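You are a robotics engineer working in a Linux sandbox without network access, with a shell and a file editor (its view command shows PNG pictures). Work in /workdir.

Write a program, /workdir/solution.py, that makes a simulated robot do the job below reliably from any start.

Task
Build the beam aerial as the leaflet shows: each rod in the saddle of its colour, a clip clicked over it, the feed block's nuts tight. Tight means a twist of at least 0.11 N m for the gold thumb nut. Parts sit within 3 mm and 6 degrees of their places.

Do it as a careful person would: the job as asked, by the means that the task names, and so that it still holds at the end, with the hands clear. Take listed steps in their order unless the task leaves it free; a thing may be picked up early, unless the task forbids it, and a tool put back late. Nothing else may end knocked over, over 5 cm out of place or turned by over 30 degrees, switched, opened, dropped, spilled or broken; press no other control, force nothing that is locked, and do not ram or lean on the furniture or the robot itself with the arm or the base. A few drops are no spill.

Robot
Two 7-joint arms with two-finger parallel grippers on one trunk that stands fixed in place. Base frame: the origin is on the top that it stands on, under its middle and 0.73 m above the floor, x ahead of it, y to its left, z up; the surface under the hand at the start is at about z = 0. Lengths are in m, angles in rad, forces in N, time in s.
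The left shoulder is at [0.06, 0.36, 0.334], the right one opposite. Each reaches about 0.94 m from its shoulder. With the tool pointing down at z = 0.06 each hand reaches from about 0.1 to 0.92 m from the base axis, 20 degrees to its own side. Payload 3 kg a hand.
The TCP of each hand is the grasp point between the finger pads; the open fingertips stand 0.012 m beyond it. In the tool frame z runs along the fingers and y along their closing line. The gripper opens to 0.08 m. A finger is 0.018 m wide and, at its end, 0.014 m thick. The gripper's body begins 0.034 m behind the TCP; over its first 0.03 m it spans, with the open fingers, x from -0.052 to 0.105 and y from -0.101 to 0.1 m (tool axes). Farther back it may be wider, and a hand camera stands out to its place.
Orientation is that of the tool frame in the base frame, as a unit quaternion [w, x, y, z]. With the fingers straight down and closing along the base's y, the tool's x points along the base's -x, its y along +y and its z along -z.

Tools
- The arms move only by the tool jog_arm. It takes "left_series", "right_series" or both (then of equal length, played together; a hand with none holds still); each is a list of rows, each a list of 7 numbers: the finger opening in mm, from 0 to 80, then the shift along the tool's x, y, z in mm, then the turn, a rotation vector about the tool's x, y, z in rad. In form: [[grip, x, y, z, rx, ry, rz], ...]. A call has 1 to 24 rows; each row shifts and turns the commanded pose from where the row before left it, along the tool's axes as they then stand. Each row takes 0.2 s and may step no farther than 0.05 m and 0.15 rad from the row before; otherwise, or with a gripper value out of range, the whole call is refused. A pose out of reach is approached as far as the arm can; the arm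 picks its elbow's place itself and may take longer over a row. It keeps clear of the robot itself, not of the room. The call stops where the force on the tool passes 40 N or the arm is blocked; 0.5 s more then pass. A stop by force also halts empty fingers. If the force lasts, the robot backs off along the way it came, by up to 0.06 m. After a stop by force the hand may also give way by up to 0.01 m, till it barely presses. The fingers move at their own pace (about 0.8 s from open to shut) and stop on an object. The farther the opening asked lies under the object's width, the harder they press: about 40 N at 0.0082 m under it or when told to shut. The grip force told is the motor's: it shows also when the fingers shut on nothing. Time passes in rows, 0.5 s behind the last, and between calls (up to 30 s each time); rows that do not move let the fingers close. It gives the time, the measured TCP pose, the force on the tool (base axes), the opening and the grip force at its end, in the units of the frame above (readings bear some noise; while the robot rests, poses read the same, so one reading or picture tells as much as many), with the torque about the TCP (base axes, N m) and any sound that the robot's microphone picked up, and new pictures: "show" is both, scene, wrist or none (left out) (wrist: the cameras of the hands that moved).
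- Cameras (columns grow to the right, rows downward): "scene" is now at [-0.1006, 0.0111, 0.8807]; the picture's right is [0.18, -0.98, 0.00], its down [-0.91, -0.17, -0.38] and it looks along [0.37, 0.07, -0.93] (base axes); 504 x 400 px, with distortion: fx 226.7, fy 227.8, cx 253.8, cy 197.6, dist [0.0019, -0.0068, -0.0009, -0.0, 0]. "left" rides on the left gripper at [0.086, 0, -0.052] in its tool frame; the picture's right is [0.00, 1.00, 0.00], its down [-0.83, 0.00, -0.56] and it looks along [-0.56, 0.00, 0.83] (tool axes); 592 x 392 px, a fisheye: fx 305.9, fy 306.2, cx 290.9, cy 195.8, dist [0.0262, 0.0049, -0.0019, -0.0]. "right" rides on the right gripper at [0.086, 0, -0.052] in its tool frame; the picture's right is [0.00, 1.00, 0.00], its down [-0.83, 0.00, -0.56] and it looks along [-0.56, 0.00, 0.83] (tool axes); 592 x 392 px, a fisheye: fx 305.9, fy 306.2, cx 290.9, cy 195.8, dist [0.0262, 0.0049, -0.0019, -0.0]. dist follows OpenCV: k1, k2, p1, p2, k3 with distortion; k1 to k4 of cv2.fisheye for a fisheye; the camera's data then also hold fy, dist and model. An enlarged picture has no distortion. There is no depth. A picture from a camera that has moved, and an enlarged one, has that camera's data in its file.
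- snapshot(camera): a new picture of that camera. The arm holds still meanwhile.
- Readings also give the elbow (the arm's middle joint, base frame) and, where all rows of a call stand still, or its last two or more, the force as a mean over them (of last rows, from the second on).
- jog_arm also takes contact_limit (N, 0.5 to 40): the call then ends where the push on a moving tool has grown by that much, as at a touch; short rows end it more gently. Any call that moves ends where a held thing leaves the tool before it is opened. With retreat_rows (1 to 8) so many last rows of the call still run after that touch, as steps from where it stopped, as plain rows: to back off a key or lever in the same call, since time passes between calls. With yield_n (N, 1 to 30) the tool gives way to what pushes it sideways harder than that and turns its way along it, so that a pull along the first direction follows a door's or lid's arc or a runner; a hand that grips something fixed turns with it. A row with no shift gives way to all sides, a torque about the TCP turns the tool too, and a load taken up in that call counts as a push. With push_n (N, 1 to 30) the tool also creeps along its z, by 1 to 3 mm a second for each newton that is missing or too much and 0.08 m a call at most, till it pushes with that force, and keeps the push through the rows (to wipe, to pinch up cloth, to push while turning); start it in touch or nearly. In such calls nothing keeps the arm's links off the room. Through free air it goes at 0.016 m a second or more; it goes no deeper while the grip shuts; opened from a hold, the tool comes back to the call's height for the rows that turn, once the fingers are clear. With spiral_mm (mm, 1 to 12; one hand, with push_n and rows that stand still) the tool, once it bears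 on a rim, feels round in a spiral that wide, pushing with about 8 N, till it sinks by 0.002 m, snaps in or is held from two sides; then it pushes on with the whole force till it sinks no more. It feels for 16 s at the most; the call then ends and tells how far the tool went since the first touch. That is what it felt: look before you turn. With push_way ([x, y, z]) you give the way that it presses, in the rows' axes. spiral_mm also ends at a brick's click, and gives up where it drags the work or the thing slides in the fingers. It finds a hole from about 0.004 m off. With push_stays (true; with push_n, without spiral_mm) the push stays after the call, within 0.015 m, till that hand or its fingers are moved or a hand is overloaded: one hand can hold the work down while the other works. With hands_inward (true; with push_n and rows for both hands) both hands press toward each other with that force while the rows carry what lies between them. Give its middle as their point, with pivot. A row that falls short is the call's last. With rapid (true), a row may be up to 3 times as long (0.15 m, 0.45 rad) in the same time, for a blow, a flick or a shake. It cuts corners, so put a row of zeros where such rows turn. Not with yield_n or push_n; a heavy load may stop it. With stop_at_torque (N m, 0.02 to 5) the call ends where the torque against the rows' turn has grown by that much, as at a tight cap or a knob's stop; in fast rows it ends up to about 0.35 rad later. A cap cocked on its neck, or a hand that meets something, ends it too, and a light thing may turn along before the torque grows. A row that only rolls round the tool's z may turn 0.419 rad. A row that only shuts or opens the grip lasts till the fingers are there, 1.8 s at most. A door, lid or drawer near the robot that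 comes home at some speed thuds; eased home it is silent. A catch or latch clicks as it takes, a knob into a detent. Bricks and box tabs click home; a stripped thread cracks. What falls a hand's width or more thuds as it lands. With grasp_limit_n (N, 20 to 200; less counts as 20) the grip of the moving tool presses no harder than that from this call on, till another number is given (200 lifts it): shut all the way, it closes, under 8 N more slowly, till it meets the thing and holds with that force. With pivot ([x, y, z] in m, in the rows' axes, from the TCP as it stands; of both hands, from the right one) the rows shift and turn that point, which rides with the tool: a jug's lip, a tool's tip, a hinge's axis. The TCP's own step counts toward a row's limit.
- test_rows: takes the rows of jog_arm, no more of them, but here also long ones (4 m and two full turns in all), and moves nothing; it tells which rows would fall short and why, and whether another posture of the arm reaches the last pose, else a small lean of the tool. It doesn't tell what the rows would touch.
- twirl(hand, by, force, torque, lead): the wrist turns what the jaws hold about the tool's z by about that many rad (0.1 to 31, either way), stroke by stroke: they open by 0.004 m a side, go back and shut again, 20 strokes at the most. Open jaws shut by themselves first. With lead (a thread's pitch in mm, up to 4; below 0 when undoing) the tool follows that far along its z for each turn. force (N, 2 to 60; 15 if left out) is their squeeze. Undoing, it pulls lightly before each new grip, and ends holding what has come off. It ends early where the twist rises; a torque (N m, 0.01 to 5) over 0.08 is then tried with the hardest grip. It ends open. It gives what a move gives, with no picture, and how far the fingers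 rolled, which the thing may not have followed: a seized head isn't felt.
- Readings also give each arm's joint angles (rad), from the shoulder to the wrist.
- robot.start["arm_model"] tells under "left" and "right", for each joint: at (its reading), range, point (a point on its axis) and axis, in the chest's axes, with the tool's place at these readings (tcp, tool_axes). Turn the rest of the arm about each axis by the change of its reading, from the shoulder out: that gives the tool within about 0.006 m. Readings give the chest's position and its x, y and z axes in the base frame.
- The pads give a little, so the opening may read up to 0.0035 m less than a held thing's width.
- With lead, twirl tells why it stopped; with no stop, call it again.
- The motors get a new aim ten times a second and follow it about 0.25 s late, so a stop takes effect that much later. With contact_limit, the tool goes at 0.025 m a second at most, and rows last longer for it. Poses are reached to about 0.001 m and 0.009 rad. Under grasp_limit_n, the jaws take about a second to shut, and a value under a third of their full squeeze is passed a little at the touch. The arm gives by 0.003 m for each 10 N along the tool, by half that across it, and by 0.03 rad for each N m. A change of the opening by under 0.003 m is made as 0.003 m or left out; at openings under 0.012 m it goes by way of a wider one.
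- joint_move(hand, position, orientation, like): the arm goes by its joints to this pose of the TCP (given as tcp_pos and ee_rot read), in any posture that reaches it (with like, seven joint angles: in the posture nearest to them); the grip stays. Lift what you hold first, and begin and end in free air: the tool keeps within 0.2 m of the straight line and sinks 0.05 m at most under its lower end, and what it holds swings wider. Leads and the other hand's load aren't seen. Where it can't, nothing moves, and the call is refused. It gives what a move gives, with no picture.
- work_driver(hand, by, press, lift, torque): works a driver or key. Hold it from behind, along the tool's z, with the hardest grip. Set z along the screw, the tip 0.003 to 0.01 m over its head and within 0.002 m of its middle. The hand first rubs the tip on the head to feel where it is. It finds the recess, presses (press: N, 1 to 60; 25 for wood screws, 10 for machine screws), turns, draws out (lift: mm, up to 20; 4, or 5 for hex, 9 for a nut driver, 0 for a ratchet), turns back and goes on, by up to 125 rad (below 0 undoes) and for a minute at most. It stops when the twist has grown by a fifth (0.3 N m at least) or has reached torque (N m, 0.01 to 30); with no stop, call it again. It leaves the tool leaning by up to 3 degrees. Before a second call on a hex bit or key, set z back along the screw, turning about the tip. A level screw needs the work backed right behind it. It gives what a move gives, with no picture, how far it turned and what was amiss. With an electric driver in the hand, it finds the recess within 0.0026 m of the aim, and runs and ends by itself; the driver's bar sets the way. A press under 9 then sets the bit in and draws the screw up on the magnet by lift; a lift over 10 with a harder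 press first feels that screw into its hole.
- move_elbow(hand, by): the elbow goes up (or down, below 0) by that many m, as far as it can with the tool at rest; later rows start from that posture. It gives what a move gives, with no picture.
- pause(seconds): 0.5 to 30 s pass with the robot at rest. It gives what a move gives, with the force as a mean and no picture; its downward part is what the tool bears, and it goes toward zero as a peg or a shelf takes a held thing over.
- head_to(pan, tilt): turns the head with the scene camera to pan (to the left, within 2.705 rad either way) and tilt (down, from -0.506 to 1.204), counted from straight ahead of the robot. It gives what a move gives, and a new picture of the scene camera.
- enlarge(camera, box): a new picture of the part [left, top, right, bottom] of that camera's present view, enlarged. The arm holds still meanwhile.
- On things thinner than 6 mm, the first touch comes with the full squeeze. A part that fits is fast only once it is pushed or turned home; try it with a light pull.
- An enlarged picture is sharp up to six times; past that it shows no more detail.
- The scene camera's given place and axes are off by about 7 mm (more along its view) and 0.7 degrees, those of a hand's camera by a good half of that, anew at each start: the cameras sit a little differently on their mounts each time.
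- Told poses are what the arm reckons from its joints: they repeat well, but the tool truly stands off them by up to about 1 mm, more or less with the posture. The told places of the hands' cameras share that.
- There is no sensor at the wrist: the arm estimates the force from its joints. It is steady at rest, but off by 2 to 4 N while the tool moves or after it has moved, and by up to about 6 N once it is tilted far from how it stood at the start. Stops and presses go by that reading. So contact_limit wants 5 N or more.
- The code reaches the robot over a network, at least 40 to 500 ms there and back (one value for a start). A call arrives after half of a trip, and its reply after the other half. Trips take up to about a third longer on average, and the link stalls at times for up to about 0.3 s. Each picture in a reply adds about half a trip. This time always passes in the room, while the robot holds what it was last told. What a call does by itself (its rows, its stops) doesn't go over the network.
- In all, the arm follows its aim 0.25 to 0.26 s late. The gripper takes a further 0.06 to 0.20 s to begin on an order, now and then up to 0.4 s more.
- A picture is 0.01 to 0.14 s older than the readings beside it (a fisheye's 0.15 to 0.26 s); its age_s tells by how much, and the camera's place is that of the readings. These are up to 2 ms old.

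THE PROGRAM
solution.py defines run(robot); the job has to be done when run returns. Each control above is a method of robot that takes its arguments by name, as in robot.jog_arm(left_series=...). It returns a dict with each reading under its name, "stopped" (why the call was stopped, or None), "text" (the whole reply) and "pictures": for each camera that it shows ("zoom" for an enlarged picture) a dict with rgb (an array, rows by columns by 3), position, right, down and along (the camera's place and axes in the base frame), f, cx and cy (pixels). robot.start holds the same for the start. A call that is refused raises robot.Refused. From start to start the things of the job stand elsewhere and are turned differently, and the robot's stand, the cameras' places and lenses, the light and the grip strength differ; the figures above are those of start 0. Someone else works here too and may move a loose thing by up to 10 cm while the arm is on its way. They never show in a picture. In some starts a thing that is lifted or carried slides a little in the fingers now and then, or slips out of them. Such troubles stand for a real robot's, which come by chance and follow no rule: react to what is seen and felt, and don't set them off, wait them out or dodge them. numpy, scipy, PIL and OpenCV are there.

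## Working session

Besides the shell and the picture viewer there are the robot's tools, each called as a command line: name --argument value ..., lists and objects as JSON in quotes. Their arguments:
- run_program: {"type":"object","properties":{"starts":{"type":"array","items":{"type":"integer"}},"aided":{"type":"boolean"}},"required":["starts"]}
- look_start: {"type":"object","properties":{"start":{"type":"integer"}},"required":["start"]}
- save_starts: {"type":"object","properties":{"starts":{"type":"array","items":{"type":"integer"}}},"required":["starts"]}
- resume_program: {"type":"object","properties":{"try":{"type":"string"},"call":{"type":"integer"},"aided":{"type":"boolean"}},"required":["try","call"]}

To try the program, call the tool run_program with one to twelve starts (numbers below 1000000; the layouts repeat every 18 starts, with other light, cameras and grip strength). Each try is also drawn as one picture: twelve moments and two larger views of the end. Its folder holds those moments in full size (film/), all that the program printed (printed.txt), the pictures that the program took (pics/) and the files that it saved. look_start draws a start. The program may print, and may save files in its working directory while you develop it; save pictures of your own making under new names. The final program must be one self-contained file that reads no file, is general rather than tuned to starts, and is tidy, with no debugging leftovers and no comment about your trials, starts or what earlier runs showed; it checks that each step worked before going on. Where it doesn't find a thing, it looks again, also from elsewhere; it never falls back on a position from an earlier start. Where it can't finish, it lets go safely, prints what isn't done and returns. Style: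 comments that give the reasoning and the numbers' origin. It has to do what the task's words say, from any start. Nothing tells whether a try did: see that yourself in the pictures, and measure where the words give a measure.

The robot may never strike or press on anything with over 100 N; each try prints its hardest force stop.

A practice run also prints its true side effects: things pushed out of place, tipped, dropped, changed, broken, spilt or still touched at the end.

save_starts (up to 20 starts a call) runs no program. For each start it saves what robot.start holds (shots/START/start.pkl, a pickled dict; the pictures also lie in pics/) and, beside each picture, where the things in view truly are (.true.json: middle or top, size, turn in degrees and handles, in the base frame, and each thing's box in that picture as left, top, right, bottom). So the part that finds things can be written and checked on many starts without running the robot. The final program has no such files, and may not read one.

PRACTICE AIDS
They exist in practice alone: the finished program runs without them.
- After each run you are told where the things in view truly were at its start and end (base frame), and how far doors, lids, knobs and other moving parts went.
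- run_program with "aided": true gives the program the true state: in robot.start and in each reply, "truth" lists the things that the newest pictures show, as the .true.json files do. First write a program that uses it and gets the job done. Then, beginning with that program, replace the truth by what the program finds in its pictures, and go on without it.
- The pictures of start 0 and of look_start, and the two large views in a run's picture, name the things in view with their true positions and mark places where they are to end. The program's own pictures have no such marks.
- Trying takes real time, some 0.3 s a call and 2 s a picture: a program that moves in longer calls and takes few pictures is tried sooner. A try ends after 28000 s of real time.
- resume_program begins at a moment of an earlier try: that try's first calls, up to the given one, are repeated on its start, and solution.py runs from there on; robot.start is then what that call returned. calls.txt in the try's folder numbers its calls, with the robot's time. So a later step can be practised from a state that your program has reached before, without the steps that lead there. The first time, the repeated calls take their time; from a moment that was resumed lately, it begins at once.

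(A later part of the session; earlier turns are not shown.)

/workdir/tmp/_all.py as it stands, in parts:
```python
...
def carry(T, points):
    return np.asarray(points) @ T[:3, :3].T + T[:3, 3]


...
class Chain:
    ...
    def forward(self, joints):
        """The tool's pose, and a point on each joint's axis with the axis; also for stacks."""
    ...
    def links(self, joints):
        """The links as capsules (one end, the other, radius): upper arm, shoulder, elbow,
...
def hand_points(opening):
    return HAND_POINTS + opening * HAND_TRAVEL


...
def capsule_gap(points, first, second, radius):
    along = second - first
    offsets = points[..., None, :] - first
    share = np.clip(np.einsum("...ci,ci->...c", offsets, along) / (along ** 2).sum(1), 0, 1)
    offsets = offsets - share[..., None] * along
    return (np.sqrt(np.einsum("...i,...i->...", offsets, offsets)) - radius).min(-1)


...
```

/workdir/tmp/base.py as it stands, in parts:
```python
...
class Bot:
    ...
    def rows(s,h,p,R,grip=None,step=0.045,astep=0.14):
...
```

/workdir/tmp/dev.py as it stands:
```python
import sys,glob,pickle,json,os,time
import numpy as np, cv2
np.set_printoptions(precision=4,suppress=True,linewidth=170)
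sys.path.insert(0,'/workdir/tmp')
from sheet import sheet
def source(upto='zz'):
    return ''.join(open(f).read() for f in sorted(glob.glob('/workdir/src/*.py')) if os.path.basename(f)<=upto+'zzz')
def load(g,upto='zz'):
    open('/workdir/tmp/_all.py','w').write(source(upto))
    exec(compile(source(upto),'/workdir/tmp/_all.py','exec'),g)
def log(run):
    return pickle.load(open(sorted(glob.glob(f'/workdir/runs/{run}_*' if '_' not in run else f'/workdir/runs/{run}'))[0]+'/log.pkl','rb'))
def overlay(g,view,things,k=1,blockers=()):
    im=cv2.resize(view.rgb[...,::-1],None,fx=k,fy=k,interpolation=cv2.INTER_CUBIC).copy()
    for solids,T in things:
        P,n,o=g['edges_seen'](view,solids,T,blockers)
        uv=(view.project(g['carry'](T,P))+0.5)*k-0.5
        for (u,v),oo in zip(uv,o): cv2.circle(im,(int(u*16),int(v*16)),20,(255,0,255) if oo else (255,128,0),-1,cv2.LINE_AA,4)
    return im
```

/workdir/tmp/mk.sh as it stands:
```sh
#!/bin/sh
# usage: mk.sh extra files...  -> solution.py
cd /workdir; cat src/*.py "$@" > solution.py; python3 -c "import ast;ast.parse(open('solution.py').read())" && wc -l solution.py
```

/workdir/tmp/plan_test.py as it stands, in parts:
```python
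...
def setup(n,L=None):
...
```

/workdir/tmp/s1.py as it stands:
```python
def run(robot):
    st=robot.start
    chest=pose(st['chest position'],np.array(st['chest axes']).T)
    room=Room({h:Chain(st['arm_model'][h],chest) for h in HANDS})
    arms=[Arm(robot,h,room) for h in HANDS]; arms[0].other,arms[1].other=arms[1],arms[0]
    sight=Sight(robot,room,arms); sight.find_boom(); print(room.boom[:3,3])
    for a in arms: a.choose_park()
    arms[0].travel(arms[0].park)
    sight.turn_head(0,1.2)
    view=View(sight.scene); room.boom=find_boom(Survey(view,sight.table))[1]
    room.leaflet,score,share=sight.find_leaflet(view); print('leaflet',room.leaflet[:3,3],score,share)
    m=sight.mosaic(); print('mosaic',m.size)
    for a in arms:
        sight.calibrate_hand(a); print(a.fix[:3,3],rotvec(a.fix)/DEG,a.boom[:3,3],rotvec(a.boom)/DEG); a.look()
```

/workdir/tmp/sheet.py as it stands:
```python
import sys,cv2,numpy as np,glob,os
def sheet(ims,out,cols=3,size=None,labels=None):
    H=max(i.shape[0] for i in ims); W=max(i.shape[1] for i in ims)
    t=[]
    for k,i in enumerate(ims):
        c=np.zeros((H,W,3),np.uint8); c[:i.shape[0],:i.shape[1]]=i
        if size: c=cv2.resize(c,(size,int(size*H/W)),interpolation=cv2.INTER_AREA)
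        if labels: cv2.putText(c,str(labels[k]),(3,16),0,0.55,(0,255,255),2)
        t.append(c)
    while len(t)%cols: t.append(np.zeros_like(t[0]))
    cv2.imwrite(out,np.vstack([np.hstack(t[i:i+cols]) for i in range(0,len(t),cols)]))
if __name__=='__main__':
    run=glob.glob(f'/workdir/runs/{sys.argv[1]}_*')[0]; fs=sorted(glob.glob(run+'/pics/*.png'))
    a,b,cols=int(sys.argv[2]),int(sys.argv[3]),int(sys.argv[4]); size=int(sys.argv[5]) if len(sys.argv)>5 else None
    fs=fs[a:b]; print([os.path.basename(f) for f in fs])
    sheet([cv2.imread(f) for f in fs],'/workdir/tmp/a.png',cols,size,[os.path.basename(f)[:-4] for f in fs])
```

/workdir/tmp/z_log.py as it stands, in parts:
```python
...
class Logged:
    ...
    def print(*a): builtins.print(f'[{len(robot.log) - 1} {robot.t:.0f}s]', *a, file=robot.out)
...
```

```bash
cd /workdir; tmp/mk.sh tmp/s1.py tmp/z_log.py
```

```text
1564 solution.py
```

run_program --starts '[216,219,222,223,224,226,227,228,229,232]'

```text
start 216: the program ran to its end; ended at 44 s after 31 calls; force stops 0; side effects: none; picture: runs/016_start216/film.png
truly, at the start (base frame, m): red aerial rod middle [0.312, 0.351, 0.007], turned 81.0 degrees; orange aerial rod middle [0.364, -0.305, 0.007], turned -81.0 degrees; yellow aerial rod middle [0.112, -0.225, 0.007], turned 120.0 degrees; green aerial rod middle [0.412, 0.516, 0.007], turned -46.0 degrees; blue aerial rod middle [0.201, -0.074, 0.007], turned 104.0 degrees; purple aerial rod middle [0.336, 0.187, 0.007], turned -174.0 degrees; black feed block middle [0.436, 0.117, 0.007], turned -23.0 degrees; white saddle clip middle [0.452, 0.314, 0.008], turned -174.0 degrees; white saddle clip middle [0.355, -0.019, 0.008], turned -165.0 degrees;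 white saddle clip middle [0.227, 0.127, 0.008], turned -116.0 degrees; white saddle clip middle [0.504, -0.056, 0.008], turned -102.0 degrees; white saddle clip middle [0.267, -0.224, 0.008], turned -121.0 degrees; white saddle clip middle [0.266, -0.014, 0.008], turned -164.0 degrees; gold thumb nut middle [0.347, -0.065, 0.007], turned 148.0 degrees; gold thumb nut middle [0.246, 0.064, 0.007], turned 4.0 degrees; aerial leaflet middle [0.648, 0.03, 0.133], turned -92.0 degrees
truly, at the end (base frame, m): red aerial rod middle [0.312, 0.351, 0.007], turned 81.0 degrees; orange aerial rod middle [0.364, -0.305, 0.007], turned -81.0 degrees; yellow aerial rod middle [0.112, -0.225, 0.007], turned 120.0 degrees; green aerial rod middle [0.412, 0.516, 0.007], turned -46.0 degrees; blue aerial rod middle [0.201, -0.074, 0.007], turned 104.0 degrees; purple aerial rod middle [0.336, 0.187, 0.007], turned -174.0 degrees; black feed block middle [0.436, 0.117, 0.007], turned -23.0 degrees; white saddle clip middle [0.452, 0.314, 0.008], turned -174.0 degrees; white saddle clip middle [0.355, -0.019, 0.008], turned -165.0 degrees; white saddle clip middle [0.227, 0.127, 0.008], turned -116.0 degrees; white saddle clip middle [0.504, -0.056, 0.008], turned -102.0 degrees; white saddle clip middle [0.267, -0.224, 0.008], turned -121.0 degrees; white saddle clip middle [0.266, -0.014, 0.008], turned -164.0 degrees; gold thumb nut middle [0.347, -0.065, 0.007], turned 148.0 degrees; gold thumb nut middle [0.246, 0.064, 0.007], turned 4.0 degrees; aerial leaflet middle [0.648, 0.03, 0.133], turned -92.0 degrees

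start 219: the program ran to its end; ended at 51 s after 31 calls; force stops 0; side effects: none; picture: runs/016_start219/film.png
truly, at the start (base frame, m): red aerial rod middle [0.268, -0.103, 0.007], turned 13.0 degrees; orange aerial rod middle [0.393, -0.511, 0.007], turned -91.0 degrees; yellow aerial rod middle [0.246, -0.624, 0.007], turned 16.0 degrees; green aerial rod middle [0.473, 0.323, 0.007], turned -170.0 degrees; blue aerial rod middle [0.265, -0.246, 0.007], turned 92.0 degrees; purple aerial rod middle [0.526, 0.164, 0.007], turned 175.0 degrees; black feed block middle [0.425, -0.056, 0.007], turned 5.0 degrees; white saddle clip middle [0.347, -0.077, 0.008], turned 30.0 degrees; white saddle clip middle [0.31, 0.109, 0.008], turned 156.0 degrees; white saddle clip middle [0.416, 0.089, 0.008], turned -153.0 degrees; white saddle clip middle [0.273, 0.046, 0.008], turned 133.0 degrees; white saddle clip middle [0.323, -0.153, 0.008], turned 90.0 degrees; gold thumb nut middle [0.396, -0.46, 0.007], turned 16.0 degrees; gold thumb nut middle [0.225, -0.3, 0.007], turned 106.0 degrees; aerial leaflet middle [0.667, -0.231, 0.133], turned -89.0 degrees; masking tape middle [0.68, 0.32, 0.013], turned -90.0 degrees
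truly, at the end (base frame, m): red aerial rod middle [0.268, -0.103, 0.007], turned 13.0 degrees; orange aerial rod middle [0.393, -0.511, 0.007], turned -91.0 degrees; yellow aerial rod middle [0.246, -0.624, 0.007], turned 16.0 degrees; green aerial rod middle [0.473, 0.323, 0.007], turned -170.0 degrees; blue aerial rod middle [0.265, -0.246, 0.007], turned 92.0 degrees; purple aerial rod middle [0.526, 0.164, 0.007], turned 175.0 degrees; black feed block middle [0.425, -0.056, 0.007], turned 5.0 degrees; white saddle clip middle [0.347, -0.077, 0.008], turned 30.0 degrees; white saddle clip middle [0.31, 0.109, 0.008], turned 156.0 degrees; white saddle clip middle [0.112, -0.09, 0.008], turned 152.0 degrees; white saddle clip middle [0.416, 0.089, 0.008], turned -153.0 degrees; white saddle clip middle [0.273, 0.046, 0.008], turned 133.0 degrees; white saddle clip middle [0.323, -0.153, 0.008], turned 90.0 degrees; gold thumb nut middle [0.396, -0.46, 0.007], turned 16.0 degrees; gold thumb nut middle [0.225, -0.3, 0.007], turned 106.0 degrees; aerial leaflet middle [0.667, -0.231, 0.133], turned -89.0 degrees

start 222: the program ran to its end; ended at 51 s after 34 calls; force stops 0; side effects: none; picture: runs/016_start222/film.png
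truly, at the start (base frame, m): red aerial rod middle [0.412, 0.315, 0.007], turned 76.0 degrees; orange aerial rod middle [0.403, -0.483, 0.007], turned 81.0 degrees; yellow aerial rod middle [0.373, -0.29, 0.007], turned -31.0 degrees; green aerial rod middle [0.487, 0.252, 0.007], turned -84.0 degrees; blue aerial rod middle [0.271, -0.057, 0.007], turned 88.0 degrees; purple aerial rod middle [0.098, 0.097, 0.007], turned -71.0 degrees; black feed block middle [0.36, 0.041, 0.007], turned -121.0 degrees; white saddle clip middle [0.132, 0.252, 0.008], turned -36.0 degrees; white saddle clip middle [0.231, 0.22, 0.008], turned -18.0 degrees; white saddle clip middle [0.301, 0.246, 0.008], turned 166.0 degrees; white saddle clip middle [0.193, -0.224, 0.008], turned -123.0 degrees; white saddle clip middle [0.126, 0.022, 0.008], turned -109.0 degrees; white saddle clip middle [0.169, -0.097, 0.008], turned -174.0 degrees; gold thumb nut middle [0.386, -0.098, 0.007], turned 168.0 degrees; gold thumb nut middle [0.435, -0.139, 0.007], turned -9.0 degrees; aerial leaflet middle [0.586, -0.04, 0.133], turned -87.0 degrees
truly, at the end (base frame, m): red aerial rod middle [0.412, 0.315, 0.007], turned 76.0 degrees; orange aerial rod middle [0.403, -0.483, 0.007], turned 81.0 degrees; yellow aerial rod middle [0.373, -0.29, 0.007], turned -31.0 degrees; green aerial rod middle [0.487, 0.252, 0.007], turned -84.0 degrees; blue aerial rod middle [0.271, -0.057, 0.007], turned 88.0 degrees; purple aerial rod middle [0.098, 0.097, 0.007], turned -71.0 degrees; black feed block middle [0.36, 0.041, 0.007], turned -121.0 degrees; white saddle clip middle [0.132, 0.252, 0.008], turned -36.0 degrees; white saddle clip middle [0.231, 0.22, 0.008], turned -18.0 degrees; white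 saddle clip middle [0.301, 0.246, 0.008], turned 166.0 degrees; white saddle clip middle [0.193, -0.224, 0.008], turned -123.0 degrees; white saddle clip middle [0.126, 0.022, 0.008], turned -109.0 degrees; white saddle clip middle [0.169, -0.097, 0.008], turned -174.0 degrees; gold thumb nut middle [0.386, -0.098, 0.007], turned 168.0 degrees; gold thumb nut middle [0.435, -0.139, 0.007], turned -9.0 degrees; aerial leaflet middle [0.586, -0.04, 0.133], turned -87.0 degrees

start 223: the program ran to its end; ended at 42 s after 34 calls; force stops 0; side effects: none; picture: runs/016_start223/film.png
truly, at the start (base frame, m): red aerial rod middle [0.214, 0.17, 0.007], turned 134.0 degrees; orange aerial rod middle [0.422, -0.475, 0.007], turned -42.0 degrees; yellow aerial rod middle [0.638, -0.348, 0.007], turned 63.0 degrees; green aerial rod middle [0.126, 0.241, 0.007], turned 135.0 degrees; blue aerial rod middle [0.218, -0.342, 0.007], turned 47.0 degrees; purple aerial rod middle [0.126, -0.024, 0.007], turned 111.0 degrees; black feed block middle [0.274, -0.089, 0.007], turned -130.0 degrees; white saddle clip middle [0.18, -0.184, 0.008], turned -29.0 degrees; white saddle clip middle [0.425, -0.074, 0.008], turned 68.0 degrees; white saddle clip middle [0.345, -0.011, 0.008], turned 158.0 degrees; white saddle clip middle [0.391, -0.264, 0.008], turned -149.0 degrees; white saddle clip middle [0.288, -0.271, 0.008], turned -93.0 degrees; white saddle clip middle [0.746, -0.203, 0.008], turned -160.0 degrees; gold thumb nut middle [0.574, -0.226, 0.007], turned 122.0 degrees; gold thumb nut middle [0.458, -0.037, 0.007], turned -35.0 degrees; aerial leaflet middle [0.563, 0.077, 0.133], turned -40.0 degrees
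truly, at the end (base frame, m): red aerial rod middle [0.214, 0.17, 0.007], turned 134.0 degrees; orange aerial rod middle [0.422, -0.475, 0.007], turned -42.0 degrees; yellow aerial rod middle [0.638, -0.348, 0.007], turned 63.0 degrees; green aerial rod middle [0.126, 0.241, 0.007], turned 135.0 degrees; blue aerial rod middle [0.218, -0.342, 0.007], turned 47.0 degrees; purple aerial rod middle [0.126, -0.024, 0.007], turned 111.0 degrees; black feed block middle [0.274, -0.089, 0.007], turned -130.0 degrees; white saddle clip middle [0.18, -0.184, 0.008], turned -29.0 degrees; white saddle clip middle [0.425, -0.074, 0.008], turned 68.0 degrees; white saddle clip middle [0.345, -0.011, 0.008], turned 158.0 degrees; white saddle clip middle [0.391, -0.264, 0.008], turned -149.0 degrees; white saddle clip middle [0.288, -0.271, 0.008], turned -93.0 degrees; white saddle clip middle [0.746, -0.203, 0.008], turned -160.0 degrees; gold thumb nut middle [0.574, -0.226, 0.007], turned 122.0 degrees; gold thumb nut middle [0.458, -0.037, 0.007], turned -35.0 degrees; aerial leaflet middle [0.563, 0.077, 0.133], turned -40.0 degrees

start 224: the program ran to its end; ended at 47 s after 32 calls; force stops 0; side effects: none; picture: runs/016_start224/film.png
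truly, at the start (base frame, m): red aerial rod middle [0.534, 0.202, 0.007], turned 27.0 degrees; yellow aerial rod middle [0.455, -0.2, 0.007], turned -19.0 degrees; green aerial rod middle [0.321, 0.17, 0.007], turned 80.0 degrees; blue aerial rod middle [0.328, -0.395, 0.007], turned 7.0 degrees; purple aerial rod middle [0.2, -0.059, 0.007], turned -29.0 degrees; black feed block middle [0.473, 0.042, 0.007], turned -111.0 degrees; white saddle clip middle [0.299, 0.09, 0.008], turned 68.0 degrees; white saddle clip middle [0.345, -0.119, 0.008], turned -135.0 degrees; gold thumb nut middle [0.505, -0.355, 0.007], turned 67.0 degrees; aerial leaflet middle [0.677, -0.13, 0.133], turned -90.0 degrees; masking tape middle [0.68, 0.37, 0.013], turned -90.0 degrees
truly, at the end (base frame, m): red aerial rod middle [0.534, 0.202, 0.007], turned 27.0 degrees; orange aerial rod middle [0.223, -0.511, 0.007], turned 138.0 degrees; yellow aerial rod middle [0.455, -0.2, 0.007], turned -19.0 degrees; green aerial rod middle [0.321, 0.17, 0.007], turned 80.0 degrees; blue aerial rod middle [0.328, -0.395, 0.007], turned 7.0 degrees; purple aerial rod middle [0.2, -0.059, 0.007], turned -29.0 degrees; black feed block middle [0.473, 0.042, 0.007], turned -111.0 degrees; white saddle clip middle [0.299, 0.09, 0.008], turned 68.0 degrees; white saddle clip middle [0.077, -0.234, 0.008], turned -66.0 degrees; white saddle clip middle [0.189, 0.058, 0.008], turned -55.0 degrees; white saddle clip middle [0.229, -0.174, 0.008], turned 4.0 degrees; white saddle clip middle [0.148, -0.268, 0.008], turned -6.0 degrees; white saddle clip middle [0.345, -0.119, 0.008], turned -135.0 degrees; gold thumb nut middle [0.505, -0.355, 0.007], turned 67.0 degrees; aerial leaflet middle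 [0.677, -0.13, 0.133], turned -90.0 degrees

start 226: the program ran to its end; ended at 43 s after 30 calls; force stops 0; side effects: none; picture: runs/016_start226/film.png
truly, at the start (base frame, m): red aerial rod middle [0.477, 0.09, 0.007], turned 165.0 degrees; orange aerial rod middle [0.475, -0.469, 0.007], turned -3.0 degrees; yellow aerial rod middle [0.152, -0.207, 0.007], turned -72.0 degrees; green aerial rod middle [0.153, 0.118, 0.007], turned -37.0 degrees; blue aerial rod middle [0.287, -0.457, 0.007], turned 135.0 degrees; purple aerial rod middle [0.44, 0.339, 0.007], turned 160.0 degrees; black feed block middle [0.354, -0.095, 0.007], turned -135.0 degrees; white saddle clip middle [0.135, -0.001, 0.008], turned 155.0 degrees; white saddle clip middle [0.537, 0.016, 0.008], turned -82.0 degrees; white saddle clip middle [0.227, -0.045, 0.008], turned 0.0 degrees; white saddle clip middle [0.441, -0.262, 0.008], turned -2.0 degrees; white saddle clip middle [0.245, -0.271, 0.008], turned -143.0 degrees; white saddle clip middle [0.348, 0.07, 0.008], turned -83.0 degrees; gold thumb nut middle [0.485, -0.141, 0.007], turned -89.0 degrees; gold thumb nut middle [0.297, 0.124, 0.007], turned -60.0 degrees; masking tape middle [0.68, 0.47, 0.013], turned -90.0 degrees
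truly, at the end (base frame, m): red aerial rod middle [0.477, 0.09, 0.007], turned 165.0 degrees; orange aerial rod middle [0.475, -0.469, 0.007], turned -3.0 degrees; yellow aerial rod middle [0.152, -0.207, 0.007], turned -72.0 degrees; green aerial rod middle [0.153, 0.118, 0.007], turned -37.0 degrees; blue aerial rod middle [0.287, -0.457, 0.007], turned 135.0 degrees; purple aerial rod middle [0.44, 0.339, 0.007], turned 160.0 degrees; black feed block middle [0.354, -0.095, 0.007], turned -135.0 degrees; white saddle clip middle [0.135, -0.001, 0.008], turned 155.0 degrees; white saddle clip middle [0.537, 0.016, 0.008], turned -82.0 degrees; white saddle clip middle [0.227, -0.045, 0.008], turned 0.0 degrees; white saddle clip middle [0.441, -0.262, 0.008], turned -2.0 degrees; white saddle clip middle [0.245, -0.271, 0.008], turned -143.0 degrees; white saddle clip middle [0.348, 0.07, 0.008], turned -83.0 degrees; gold thumb nut middle [0.485, -0.141, 0.007], turned -89.0 degrees; gold thumb nut middle [0.297, 0.124, 0.007], turned -60.0 degrees; aerial leaflet middle [0.677, -0.03, 0.133], turned -90.0 degrees

start 227: the program ran to its end; ended at 51 s after 35 calls; force stops 0; side effects: none; picture: runs/016_start227/film.png
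truly, at the start (base frame, m): red aerial rod middle [0.184, -0.029, 0.007], turned -6.0 degrees; orange aerial rod middle [0.54, -0.583, 0.007], turned -54.0 degrees; green aerial rod middle [0.427, 0.231, 0.007], turned -144.0 degrees; blue aerial rod middle [0.272, -0.4, 0.007], turned 43.0 degrees; purple aerial rod middle [0.487, -0.005, 0.007], turned 118.0 degrees; black feed block middle [0.474, -0.214, 0.007], turned -151.0 degrees; white saddle clip middle [0.248, -0.21, 0.008], turned 44.0 degrees; white saddle clip middle [0.282, -0.153, 0.008], turned 58.0 degrees; white saddle clip middle [0.35, -0.141, 0.008], turned 83.0 degrees; white saddle clip middle [0.284, -0.254, 0.008], turned 8.0 degrees; white saddle clip middle [0.345, -0.565, 0.008], turned -172.0 degrees; white saddle clip middle [0.262, -0.297, 0.008], turned -28.0 degrees; gold thumb nut middle [0.389, -0.496, 0.007], turned 167.0 degrees; gold thumb nut middle [0.479, -0.353, 0.007], turned 87.0 degrees; aerial leaflet middle [0.678, -0.197, 0.133], turned -90.0 degrees; tape measure middle [0.69, -0.66, 0.033], turned -120.0 degrees
truly, at the end (base frame, m): red aerial rod middle [0.184, -0.029, 0.007], turned -6.0 degrees; orange aerial rod middle [0.54, -0.583, 0.007], turned -54.0 degrees; yellow aerial rod middle [0.156, -0.564, 0.007], turned -18.0 degrees; green aerial rod middle [0.427, 0.231, 0.007], turned -144.0 degrees; blue aerial rod middle [0.272, -0.4, 0.007], turned 43.0 degrees; purple aerial rod middle [0.487, -0.005, 0.007], turned 118.0 degrees; black feed block middle [0.474, -0.214, 0.007], turned -151.0 degrees; white saddle clip middle [0.248, -0.21, 0.008], turned 44.0 degrees; white saddle clip middle [0.282, -0.153, 0.008], turned 58.0 degrees; white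 saddle clip middle [0.35, -0.141, 0.008], turned 83.0 degrees; white saddle clip middle [0.284, -0.254, 0.008], turned 8.0 degrees; white saddle clip middle [0.345, -0.565, 0.008], turned -172.0 degrees; white saddle clip middle [0.262, -0.297, 0.008], turned -28.0 degrees; gold thumb nut middle [0.389, -0.496, 0.007], turned 167.0 degrees; gold thumb nut middle [0.479, -0.353, 0.007], turned 87.0 degrees; aerial leaflet middle [0.678, -0.197, 0.133], turned -90.0 degrees

start 228: the program ran to its end; ended at 60 s after 33 calls; force stops 0; side effects: none; picture: runs/016_start228/film.png
truly, at the start (base frame, m): red aerial rod middle [0.141, 0.133, 0.007], turned 152.0 degrees; orange aerial rod middle [0.248, -0.447, 0.007], turned -14.0 degrees; yellow aerial rod middle [0.226, -0.007, 0.007], turned 4.0 degrees; green aerial rod middle [0.363, 0.297, 0.007], turned 90.0 degrees; blue aerial rod middle [0.453, -0.363, 0.007], turned 45.0 degrees; purple aerial rod middle [0.333, 0.217, 0.007], turned -110.0 degrees; black feed block middle [0.405, 0.053, 0.007], turned 151.0 degrees; white saddle clip middle [0.435, -0.085, 0.008], turned -8.0 degrees; white saddle clip middle [0.143, -0.111, 0.008], turned -177.0 degrees; white saddle clip middle [0.383, -0.1, 0.008], turned 154.0 degrees; white saddle clip middle [0.241, -0.131, 0.008], turned 110.0 degrees; white saddle clip middle [0.239, -0.297, 0.008], turned 177.0 degrees; gold thumb nut middle [0.457, -0.276, 0.007], turned 109.0 degrees; tape measure middle [0.64, -0.51, 0.033], turned -120.0 degrees; aerial leaflet middle [0.616, 0.008, 0.133], turned -91.0 degrees; masking tape middle [0.63, 0.47, 0.013], turned -90.0 degrees
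truly, at the end (base frame, m): red aerial rod middle [0.141, 0.133, 0.007], turned 152.0 degrees; orange aerial rod middle [0.248, -0.447, 0.007], turned -14.0 degrees; yellow aerial rod middle [0.226, -0.007, 0.007], turned 4.0 degrees; green aerial rod middle [0.363, 0.297, 0.007], turned 90.0 degrees; blue aerial rod middle [0.453, -0.363, 0.007], turned 45.0 degrees; purple aerial rod middle [0.333, 0.217, 0.007], turned -110.0 degrees; black feed block middle [0.405, 0.053, 0.007], turned 151.0 degrees; white saddle clip middle [0.435, -0.085, 0.008], turned -8.0 degrees; white saddle clip middle [0.143, -0.111, 0.008], turned -177.0 degrees; white saddle clip middle [0.235, -0.21, 0.008], turned -122.0 degrees; white saddle clip middle [0.383, -0.1, 0.008], turned 154.0 degrees; white saddle clip middle [0.241, -0.131, 0.008], turned 110.0 degrees; white saddle clip middle [0.239, -0.297, 0.008], turned 177.0 degrees; gold thumb nut middle [0.147, 0.0, 0.007], turned -56.0 degrees; gold thumb nut middle [0.457, -0.276, 0.007], turned 109.0 degrees; aerial leaflet middle [0.616, 0.008, 0.133], turned -91.0 degrees

start 229: the program ran to its end; ended at 24 s after 21 calls; force stops 0; side effects: none; picture: runs/016_start229/film.png
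truly, at the start (base frame, m): red aerial rod middle [0.537, 0.372, 0.007], turned -140.0 degrees; orange aerial rod middle [0.144, -0.111, 0.007], turned 40.0 degrees; yellow aerial rod middle [0.22, -0.215, 0.007], turned 154.0 degrees; green aerial rod middle [0.512, 0.522, 0.007], turned -131.0 degrees; blue aerial rod middle [0.022, 0.156, 0.007], turned -37.0 degrees; purple aerial rod middle [0.536, 0.153, 0.007], turned -164.0 degrees; black feed block middle [0.337, -0.022, 0.007], turned -44.0 degrees; white saddle clip middle [0.675, 0.376, 0.008], turned -35.0 degrees; white saddle clip middle [0.31, 0.177, 0.008], turned 63.0 degrees; white saddle clip middle [0.446, 0.147, 0.008], turned -44.0 degrees; white saddle clip middle [0.359, 0.201, 0.008], turned -120.0 degrees; white saddle clip middle [0.039, -0.136, 0.008], turned 3.0 degrees; white saddle clip middle [0.242, -0.101, 0.008], turned 145.0 degrees; gold thumb nut middle [0.165, 0.233, 0.007], turned 13.0 degrees; gold thumb nut middle [0.453, -0.034, 0.007], turned -30.0 degrees; aerial leaflet middle [0.563, -0.111, 0.133], turned -135.0 degrees
truly, at the end (base frame, m): red aerial rod middle [0.537, 0.372, 0.007], turned -140.0 degrees; orange aerial rod middle [0.144, -0.111, 0.007], turned 40.0 degrees; yellow aerial rod middle [0.22, -0.215, 0.007], turned 154.0 degrees; green aerial rod middle [0.512, 0.522, 0.007], turned -131.0 degrees; blue aerial rod middle [0.022, 0.156, 0.007], turned -37.0 degrees; purple aerial rod middle [0.536, 0.153, 0.007], turned -164.0 degrees; black feed block middle [0.337, -0.022, 0.007], turned -44.0 degrees; white saddle clip middle [0.675, 0.376, 0.008], turned -35.0 degrees; white saddle clip middle [0.31, 0.177, 0.008], turned 63.0 degrees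; white saddle clip middle [0.446, 0.147, 0.008], turned -44.0 degrees; white saddle clip middle [0.359, 0.201, 0.008], turned -120.0 degrees; white saddle clip middle [0.039, -0.136, 0.008], turned 3.0 degrees; white saddle clip middle [0.242, -0.101, 0.008], turned 145.0 degrees; gold thumb nut middle [0.165, 0.233, 0.007], turned 13.0 degrees; gold thumb nut middle [0.453, -0.034, 0.007], turned -30.0 degrees; aerial leaflet middle [0.563, -0.111, 0.133], turned -135.0 degrees
^^^^^^^^^^
  File "solution.py", line 1045, in swing
    return self.swing(joints, halvings - 1)
           ~~~~~~~~~~^^^^^^^^^^^^^^^^^^^^^^
  File "solution.py", line 1043, in swing
    raise Setback(f"the {self.hand} arm can't get there") from None
<run_path>.Setback: the left arm can't get there

start 232: the program ran to its end; ended at 48 s after 32 calls; force stops 0; side effects: none; picture: runs/016_start232/film.png
truly, at the start (base frame, m): red aerial rod middle [0.469, 0.399, 0.007], turned 60.0 degrees; yellow aerial rod middle [0.476, -0.379, 0.007], turned -173.0 degrees; green aerial rod middle [0.415, 0.038, 0.007], turned 126.0 degrees; blue aerial rod middle [0.388, -0.349, 0.007], turned -136.0 degrees; purple aerial rod middle [0.469, 0.218, 0.007], turned 146.0 degrees; black feed block middle [0.362, -0.14, 0.007], turned -99.0 degrees; white saddle clip middle [0.303, 0.232, 0.008], turned 4.0 degrees; white saddle clip middle [0.226, 0.211, 0.008], turned 73.0 degrees; white saddle clip middle [0.035, -0.195, 0.008], turned -56.0 degrees; white saddle clip middle [0.249, -0.122, 0.008], turned 91.0 degrees; white saddle clip middle [0.404, -0.469, 0.008], turned 59.0 degrees; gold thumb nut middle [0.481, -0.169, 0.007], turned 92.0 degrees; aerial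 leaflet middle [0.627, -0.08, 0.133], turned -90.0 degrees; tape measure middle [0.64, -0.56, 0.033], turned -120.0 degrees; masking tape middle [0.63, 0.42, 0.013], turned -90.0 degrees
truly, at the end (base frame, m): red aerial rod middle [0.469, 0.399, 0.007], turned 60.0 degrees; orange aerial rod middle [0.214, -0.422, 0.007], turned -170.0 degrees; yellow aerial rod middle [0.476, -0.379, 0.007], turned -173.0 degrees; green aerial rod middle [0.415, 0.038, 0.007], turned 126.0 degrees; blue aerial rod middle [0.388, -0.349, 0.007], turned -136.0 degrees; purple aerial rod middle [0.469, 0.218, 0.007], turned 146.0 degrees; black feed block middle [0.362, -0.14, 0.007], turned -99.0 degrees; white saddle clip middle [0.303, 0.232, 0.008], turned 4.0 degrees; white saddle clip middle [0.226, 0.211, 0.008], turned 73.0 degrees; white saddle clip middle [0.035, -0.195, 0.008], turned -56.0 degrees; white saddle clip middle [0.187, 0.152, 0.008], turned 134.0 degrees; white saddle clip middle [0.249, -0.122, 0.008], turned 91.0 degrees; white saddle clip middle [0.404, -0.469, 0.008], turned 59.0 degrees; gold thumb nut middle [0.155, -0.241, 0.007], turned 136.0 degrees; gold thumb nut middle [0.481, -0.169, 0.007], turned 92.0 degrees; aerial leaflet middle [0.627, -0.08, 0.133], turned -90.0 degrees
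```

```bash
cd /workdir; for n in 216 222 229; do echo == $n; grep -v "^  File\|^    \|^Trace" runs/016_start$n/out.txt | cut -c1-200; done; grep -h "REFUSED" runs/016_start2*/out.txt | cut -c1-60 | sed 's/.*REF/REF/' | sort | uniq -c; grep -h "\] \[" runs/016*/out.txt | cut -c1-150
```

```text
== 216
[0 0s] [0.3826 0.0062 0.    ]
[4 9s] leaflet [0.5649 0.0295 0.    ] 0.8768578767776489 0.8807147017953042
[12 9s] mosaic [1639  790]
[14 15s] boom left [ 0.3851  0.0056 -0.0031] 0.7511650649405853
[16 18s] boom left [ 0.3817  0.0101 -0.0036] 0.6862815742736567
[18 21s] boom left [ 0.3772  0.0065 -0.0022] 0.7626169499953427
[20 24s] boom left [ 0.3807  0.0026 -0.004 ] 0.6966684461812223
[20 24s] [ 0.0036  0.0022 -0.0026] [0.0054 0.0838 0.0179] [ 0.381   0.0062 -0.    ] [ -0.0066  -0.0057 -90.078 ]
[21 24s]    . snapshot taken
[24 34s] boom right [ 0.3798  0.0038 -0.0013] 0.7227609415717657
[26 37s] boom right [ 0.3786  0.0078 -0.0009] 0.7673448447971549
[28 40s] boom right [ 0.3821  0.0097 -0.0008] 0.6857792169320936
[30 44s] boom right [0.3834 0.0058 0.0001] 0.7365103400388794
[30 44s] [-0.0032 -0.001  -0.0017] [-0.14    0.0433  0.2075] [ 0.3811  0.0069 -0.    ] [ -0.0224  -0.0209 -90.1149]
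[31 44s]    . snapshot taken
== 222
[0 0s] [ 0.3143 -0.0361  0.    ]
[4 9s] leaflet [ 0.4756 -0.0373  0.    ] 0.8975937366485596 0.9710944305481063
[12 9s] mosaic [1848  815]
[15 18s] boom left [ 0.3272 -0.0356 -0.0088] 0.7307721371455398
[17 21s] boom left [ 0.3231 -0.0427 -0.009 ] 0.6745001444346267
[19 24s] boom left [ 0.3311 -0.0462 -0.0085] 0.6646577929899452
[21 28s] boom left [ 0.3338 -0.0401 -0.0084] 0.650743556355666
[21 28s] [-0.0015 -0.0003 -0.0107] [-0.2017  0.0833 -0.2887] [ 0.3282 -0.0413 -0.0001] [  0.0212   0.0157 -89.6982]
[22 28s]    . snapshot taken
[27 41s] boom right [ 0.3283 -0.033  -0.007 ] 0.8076271397843192
[29 44s] boom right [ 0.3387 -0.0419 -0.005 ] 0.7522625109306356
[31 47s] boom right [ 0.3306 -0.052  -0.0041] 0.8037214022007865
[33 51s] boom right [ 0.3208 -0.043  -0.0051] 0.7114141881679582
[33 51s] [0.0003 0.0081 0.0005] [-0.6423  0.0758  0.0474] [ 0.3293 -0.0425 -0.    ] [  0.0139   0.0068 -90.0823]
[34 51s]    . snapshot taken
== 229
[0 0s] [0.3552 0.0997 0.    ]
[2 4s] leaflet [ 0.5077 -0.0388  0.    ] 0.7766076922416687 0.8075222166198054
[10 4s] mosaic [1816  932]
[13 12s] boom left [0.346  0.089  0.0021] 0.689342212734963
[15 18s] boom left [0.3427 0.0893 0.0032] 0.6953027995784883
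[15 18s] [ 0.0016 -0.0004  0.0026] [ 0.0209 -0.1255 -0.1059] [0.3445 0.089  0.    ] [   0.0023    0.0021 -135.2896]
[16 18s]    . snapshot taken
[17 18s]    REFUSED joint_move it found no way there; nothing moved
[19 23s]    REFUSED joint_move it found no way there; nothing moved
[21 24s]    REFUSED joint_move it found no way there; nothing moved
[21 24s] Traceback (most recent call last):
<run_path>.Setback: the left arm can't get there

      3 REFUSED joint_move it found no way there; nothin
      1 REFUSED joint_move it found no way there; nothing 
[0 0s] [0.3826 0.0062 0.    ]
[20 24s] [ 0.0036  0.0022 -0.0026] [0.0054 0.0838 0.0179] [ 0.381   0.0062 -0.    ] [ -0.0066  -0.0057 -90.078 ]
[30 44s] [-0.0032 -0.001  -0.0017] [-0.14    0.0433  0.2075] [ 0.3811  0.0069 -0.    ] [ -0.0224  -0.0209 -90.1149]
[0 0s] [ 0.3801 -0.188   0.    ]
[20 29s] [ 0.0043 -0.0008  0.0063] [-0.1676  0.316  -0.3069] [ 0.3807 -0.1906  0.0001] [ -0.0122  -0.0114 -89.8688]
[30 50s] [ 0.0016  0.0011 -0.0037] [ 0.0299 -0.0587  0.218 ] [ 0.3802 -0.1912 -0.    ] [ -0.0063  -0.0072 -89.7432]
[0 0s] [ 0.3143 -0.0361  0.    ]
[21 28s] [-0.0015 -0.0003 -0.0107] [-0.2017  0.0833 -0.2887] [ 0.3282 -0.0413 -0.0001] [  0.0212   0.0157 -89.6982]
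[33 51s] [0.0003 0.0081 0.0005] [-0.6423  0.0758  0.0474] [ 0.3293 -0.0425 -0.    ] [  0.0139   0.0068 -90.0823]
[0 0s] [ 0.4082 -0.1561  0.    ]
[23 23s] [ 0.0007 -0.0052 -0.0042] [ 0.2195 -0.0494  0.192 ] [ 0.4043 -0.1492 -0.    ] [ -0.0058  -0.0137 -44.8998]
[33 42s] [ 0.0021 -0.0022  0.0053] [-0.626  -0.0933 -0.0856] [ 0.4041 -0.1502  0.0001] [ -0.0056  -0.0141 -45.1494]
[0 0s] [ 0.3583 -0.1421  0.    ]
[21 27s] [ 0.0015  0.     -0.0027] [-0.2933  0.4901  0.0647] [ 0.3813 -0.1425 -0.    ] [ -0.0131  -0.0198 -90.1692]
[31 47s] [0.0012 0.0019 0.0083] [-0.06   -0.0688 -0.2201] [ 0.3814 -0.1416  0.0001] [ -0.0022  -0.0133 -90.0839]
[0 0s] [ 0.3774 -0.0324  0.    ]
[19 23s] [-0.0003 -0.0036 -0.0006] [-0.0442 -0.0997 -0.1815] [ 0.3813 -0.0417  0.    ] [ -0.0089  -0.0096 -89.8978]
[29 42s] [ 0.0019 -0.0037 -0.0049] [ 0.2206 -0.09   -0.1581] [ 0.3797 -0.041  -0.    ] [ -0.0131  -0.0123 -90.1573]
[0 0s] [ 0.3808 -0.1758  0.    ]
[23 29s] [0.0022 0.0049 0.0089] [-0.1638 -0.0346 -0.0494] [ 0.3807 -0.1929  0.    ] [  0.0063   0.0069 -90.2046]
[34 50s] [ 0.001  -0.001   0.0062] [-0.0361  0.0413  0.1414] [ 0.3814 -0.1926  0.0001] [ -0.0129  -0.0121 -89.6765]
[0 0s] [ 0.3298 -0.03    0.    ]
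[21 34s] [-0.0002  0.0018 -0.001 ] [-0.2667 -0.1294 -0.3038] [ 0.3297 -0.0427 -0.    ] [ -0.0014  -0.002  -90.0595]
[32 58s] [-0.0033 -0.0003 -0.0061] [-0.128  -0.2266  0.0933] [ 0.33   -0.0431 -0.0001] [ -0.0031  -0.0037 -89.9845]
[0 0s] [0.3552 0.0997 0.    ]
[15 18s] [ 0.0016 -0.0004  0.0026] [ 0.0209 -0.1255 -0.1059] [0.3445 0.089  0.    ] [   0.0023    0.0021 -135.2896]
[0 0s] [ 0.3332 -0.082   0.    ]
[21 27s] [-0.      0.0004 -0.0043] [-0.1622  0.1321 -0.0416] [ 0.3308 -0.0934 -0.    ] [ -0.0027  -0.0029 -89.9031]
[31 48s] [ 0.0036 -0.0026  0.0043] [-0.1438  0.2367 -0.2104] [ 0.3314 -0.092   0.0001] [  0.0055   0.0059 -90.0414]
```

```bash
cd /workdir; export OMP_NUM_THREADS=1 OPENBLAS_NUM_THREADS=1; cat > tmp/showlog.py <<'EOF'
import sys; sys.path.insert(0,'/workdir/tmp')
from dev import *
L=log(sys.argv[1]); a,b=(int(sys.argv[2]),int(sys.argv[3])) if len(sys.argv)>3 else (0,10**6)
np.set_printoptions(precision=3)
for k,(name,kw,r) in enumerate(L):
    if not a<=k<=b: continue
    if name=='joint_move':
        h=kw['hand']; print(k,h,np.array(kw['position']),np.round(kw['like'],2),r if isinstance(r,str) else (np.round(r[h+'_joint angles'],2),r['stopped']))
    elif name=='start': print([np.round(r[h+'_joint angles'],2) for h in('left','right')],[r[h+'_tcp_pos'] for h in('left','right')])
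    elif name=='jog_arm' and not isinstance(r,str):
        h='left' if 'left_series' in kw else 'right'; rows=np.array(kw[h+'_series'])
        print(k,h,'jog',len(rows),rows[-1,0].round(1),rows[:,1:].sum(0).round(2),{a:b for a,b in kw.items() if 'series' not in a},'->',r[h+'_tcp_pos'],'w',r[h+'_gripper_width'],'F',r[h+'_force'],np.round(r[h+'_joint angles'],2),(r['stopped'] or '')[:40])
    elif name not in('enlarge','snapshot'): print(k,name,kw)
EOF
python3 tmp/showlog.py 016_start229; grep -l REFUSED runs/016*/out.txt; python3 tmp/showlog.py 016_start223 | grep -B2 -A2 REF
```

```text
[array([-0.32, -0.32,  0.02,  2.4 ,  0.  ,  1.05, -0.3 ]), array([ 0.61,  0.02,  0.11,  1.96, -0.  ,  1.16,  0.72])] [[0.4832, 0.4904, 0.3343], [0.4852, 0.009, 0.3616]]
1 left [0.122 0.715 0.6  ] [-1.4  -0.53 -0.    1.89 -0.    1.77 -0.  ] (array([-1.34, -0.53, -0.04,  1.9 , -0.02,  1.77,  0.02]), None)
2 head_to {'pan': 0, 'tilt': 1.2}
11 left [0.281 0.168 0.131] [ 0.93 -0.25 -0.22  2.94 -0.19  0.64 -2.62] (array([ 0.89, -0.25, -0.18,  2.94, -0.17,  0.63, -2.63]), None)
12 left [0.273 0.014 0.13 ] [ 1.14 -0.   -0.12  2.71 -0.    0.44 -2.91] (array([ 1.09, -0.01, -0.07,  2.71, -0.01,  0.43, -2.9 ]), None)
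14 left [0.273 0.014 0.13 ] [ 1.14 -0.   -0.12  2.71 -0.    0.44  0.24] (array([ 1.  , -0.  ,  0.02,  2.71, -0.01,  0.44,  0.24]), None)
17 left [0.257 0.132 0.368] [ 0.6  -1.04  0.91  2.94 -0.7   1.1  -0.3 ] REFUSED it found no way there; nothing moved
18 left [0.23  0.042 0.25 ] [ 0.8  -0.52  0.47  2.82 -0.35  0.77 -0.03] (array([ 0.8 , -0.52,  0.47,  2.83, -0.35,  0.76, -0.03]), None)
19 left [0.257 0.132 0.368] [ 0.6  -1.04  0.91  2.94 -0.7   1.1  -0.3 ] REFUSED it found no way there; nothing moved
20 left [0.243 0.083 0.302] [ 0.7  -0.78  0.69  2.88 -0.52  0.93 -0.16] (array([ 0.71, -0.78,  0.68,  2.88, -0.53,  0.93, -0.15]), None)
21 left [0.257 0.132 0.368] [ 0.6  -1.04  0.91  2.94 -0.7   1.1  -0.3 ] REFUSED it found no way there; nothing moved
runs/016_start227/out.txt
runs/016_start229/out.txt
```

```bash
cd /workdir; export OMP_NUM_THREADS=1 OPENBLAS_NUM_THREADS=1; python3 tmp/showlog.py 016_start227 | grep -B1 -A2 REF;  python3 tmp/showlog.py 016_start228; cat > tmp/t13.py <<'EOF'
from plan_test import *
room,arms=setup(13); a=arms[0]; print(a.chain.low,a.chain.high)
for q in ([0.6,-1.04,0.91,2.94,-0.7,1.1,-0.3],[0.71,-0.78,0.68,2.88,-0.53,0.93,-0.15]):
    q=np.array(q); T,p,ax=a.chain.forward(q); print(T[:3],p)
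    H=carry(T,hand_points(0.08)); f,s,r=a.chain.links(q)
    print('own',[round(capsule_gap(H,f[k:k+1],s[k:k+1],r[k:k+1]).min(),3) for k in range(4)],'trunk',capsule_gap(H,*room.trunk).min(),'other',capsule_gap(H,*arms[1].chain.links(np.array([0.61,0.02,0.11,1.96,0,1.16,0.72]))).min())
EOF
python3 tmp/t13.py
```

```text
[array([ 0.46,  0.24,  0.07,  1.7 , -0.02,  1.2 ,  0.54]), array([-0.13, -0.17,  0.01,  2.31,  0.  ,  1.  , -0.12])] [[0.6043, 0.0427, 0.352], [0.541, -0.4185, 0.313]]
1 right [ 0.123 -0.715  0.6  ] [-1.4  -0.53 -0.    1.89  0.    1.77 -0.  ] REFUSED it found no way there; nothing moved
2 right [ 0.387 -0.67   0.462] [-0.76 -0.35  0.    2.1   0.    1.39 -0.06] (array([-0.78, -0.35,  0.01,  2.1 ,  0.  ,  1.39, -0.06]), None)
3 right [ 0.123 -0.715  0.6  ] [-1.4  -0.53 -0.    1.89  0.    1.77 -0.  ] (array([-1.35, -0.52, -0.04,  1.89, -0.01,  1.78,  0.02]), None)
[array([ 0.2 , -0.02,  0.08,  2.02,  0.  ,  1.14,  0.28]), array([ 0.07,  0.07,  0.02,  2.15, -0.  ,  0.92,  0.1 ])] [[0.5852, 0.2084, 0.3597], [0.604, -0.3077, 0.2693]]
1 right [ 0.123 -0.715  0.6  ] [-1.4  -0.53 -0.    1.89  0.    1.77 -0.  ] (array([-1.34, -0.53, -0.04,  1.9 , -0.02,  1.77,  0.02]), None)
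2 left [0.508 0.38  0.478] [-0.21 -0.37  0.13  2.09  0.07  1.39  0.27] (array([-0.2 , -0.37,  0.12,  2.09,  0.07,  1.39,  0.27]), None)
3 left [0.123 0.714 0.6  ] [-1.4  -0.53  0.    1.89  0.    1.77 -0.  ] (array([-1.34, -0.52, -0.04,  1.89, -0.02,  1.78,  0.02]), None)
4 head_to {'pan': 0, 'tilt': 1.2}
13 left [0.543 0.403 0.358] [-0.35 -0.15  0.32  2.16 -0.17  1.24 -1.94] (array([-0.38, -0.16,  0.35,  2.16, -0.16,  1.24, -1.94]), None)
14 left [ 0.326 -0.149  0.2  ] [ 0.33  0.35  0.79  2.1  -0.33  0.82 -3.39] (array([ 0.3 ,  0.35,  0.82,  2.1 , -0.35,  0.82, -3.39]), None)
16 left [ 0.326 -0.069  0.13 ] [ 1.01  0.22  0.    2.38 -0.    0.54 -2.12] (array([ 0.97,  0.22,  0.04,  2.38, -0.02,  0.54, -2.11]), None)
18 left [ 0.326 -0.149  0.2  ] [ 1.08  0.25  0.01  2.11 -0.    0.78 -0.48] (array([ 1.1 ,  0.25, -0.01,  2.11,  0.01,  0.78, -0.48]), None)
20 left [ 0.326 -0.069  0.13 ] [ 1.01  0.22  0.    2.38 -0.    0.54  1.02] (array([ 1.  ,  0.22,  0.02,  2.38, -0.01,  0.54,  1.03]), None)
23 left [0.123 0.714 0.6  ] [-1.4  -0.53  0.    1.89  0.    1.77 -0.  ] (array([-1.34, -0.52, -0.04,  1.89, -0.02,  1.78,  0.02]), None)
24 right [ 0.562 -0.373  0.345] [-0.57 -0.11  0.64  2.14 -0.29  1.21 -2.16] (array([-0.47, -0.09,  0.55,  2.13, -0.31,  1.22, -2.15]), None)
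25 right [0.326 0.101 0.2  ] [-0.04  0.3   1.1   2.25 -0.38  0.79 -3.39] (array([-0.05,  0.31,  1.11,  2.25, -0.4 ,  0.8 , -3.38]), None)
27 right [0.326 0.101 0.13 ] [ 1.04  0.28  0.    2.29 -0.    0.57 -2.09] (array([ 1.  ,  0.28,  0.05,  2.29, -0.02,  0.56, -2.08]), None)
29 right [ 0.326 -0.069  0.2  ] [ 0.83 -0.24  0.    2.72  0.    0.66 -0.74] (array([ 0.8 , -0.24,  0.04,  2.72,  0.01,  0.66, -0.75]), None)
31 right [0.326 0.101 0.13 ] [ 1.05  0.28  0.    2.29 -0.    0.57  1.05] (array([ 1.06,  0.28, -0.01,  2.29, -0.  ,  0.57,  1.05]), None)
[-2.8623 -1.7279 -2.8623  0.1047 -2.8623 -0.576  -3.6477] [2.8623 1.7279 2.8623 3.0369 2.8623 3.1241 2.0769]
[[-0.1733  0.3738  0.9112  0.2586]
 [ 0.7896 -0.5002  0.3554  0.1343]
 [ 0.5886  0.7811 -0.2085  0.3667]] [[ 0.0602  0.36    0.334 ]
 [ 0.0602  0.36    0.334 ]
 [-0.1647  0.514   0.494 ]
 [-0.1804  0.4458  0.5376]
 [ 0.0457  0.1401  0.439 ]
 [ 0.0457  0.1401  0.439 ]
 [ 0.1675  0.0987  0.3876]]
own [np.float64(0.128), np.float64(0.092), np.float64(0.36), np.float64(0.005)] trunk 0.1180254978422408 other 0.10573543585418906
[[ 0.0078  0.671   0.7414  0.2421]
 [ 0.95   -0.2364  0.2039  0.0821]
 [ 0.3121  0.7028 -0.6393  0.3029]] [[ 0.0602  0.36    0.334 ]
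 [ 0.0602  0.36    0.334 ]
 [-0.1083  0.5049  0.5587]
 [-0.1076  0.4359  0.6038]
 [ 0.0804  0.1257  0.4531]
 [ 0.0804  0.1257  0.4531]
 [ 0.168   0.0617  0.3668]]
own [np.float64(0.159), np.float64(0.138), np.float64(0.378), np.float64(0.006)] trunk 0.09957419795691622 other 0.09291903675977263
```

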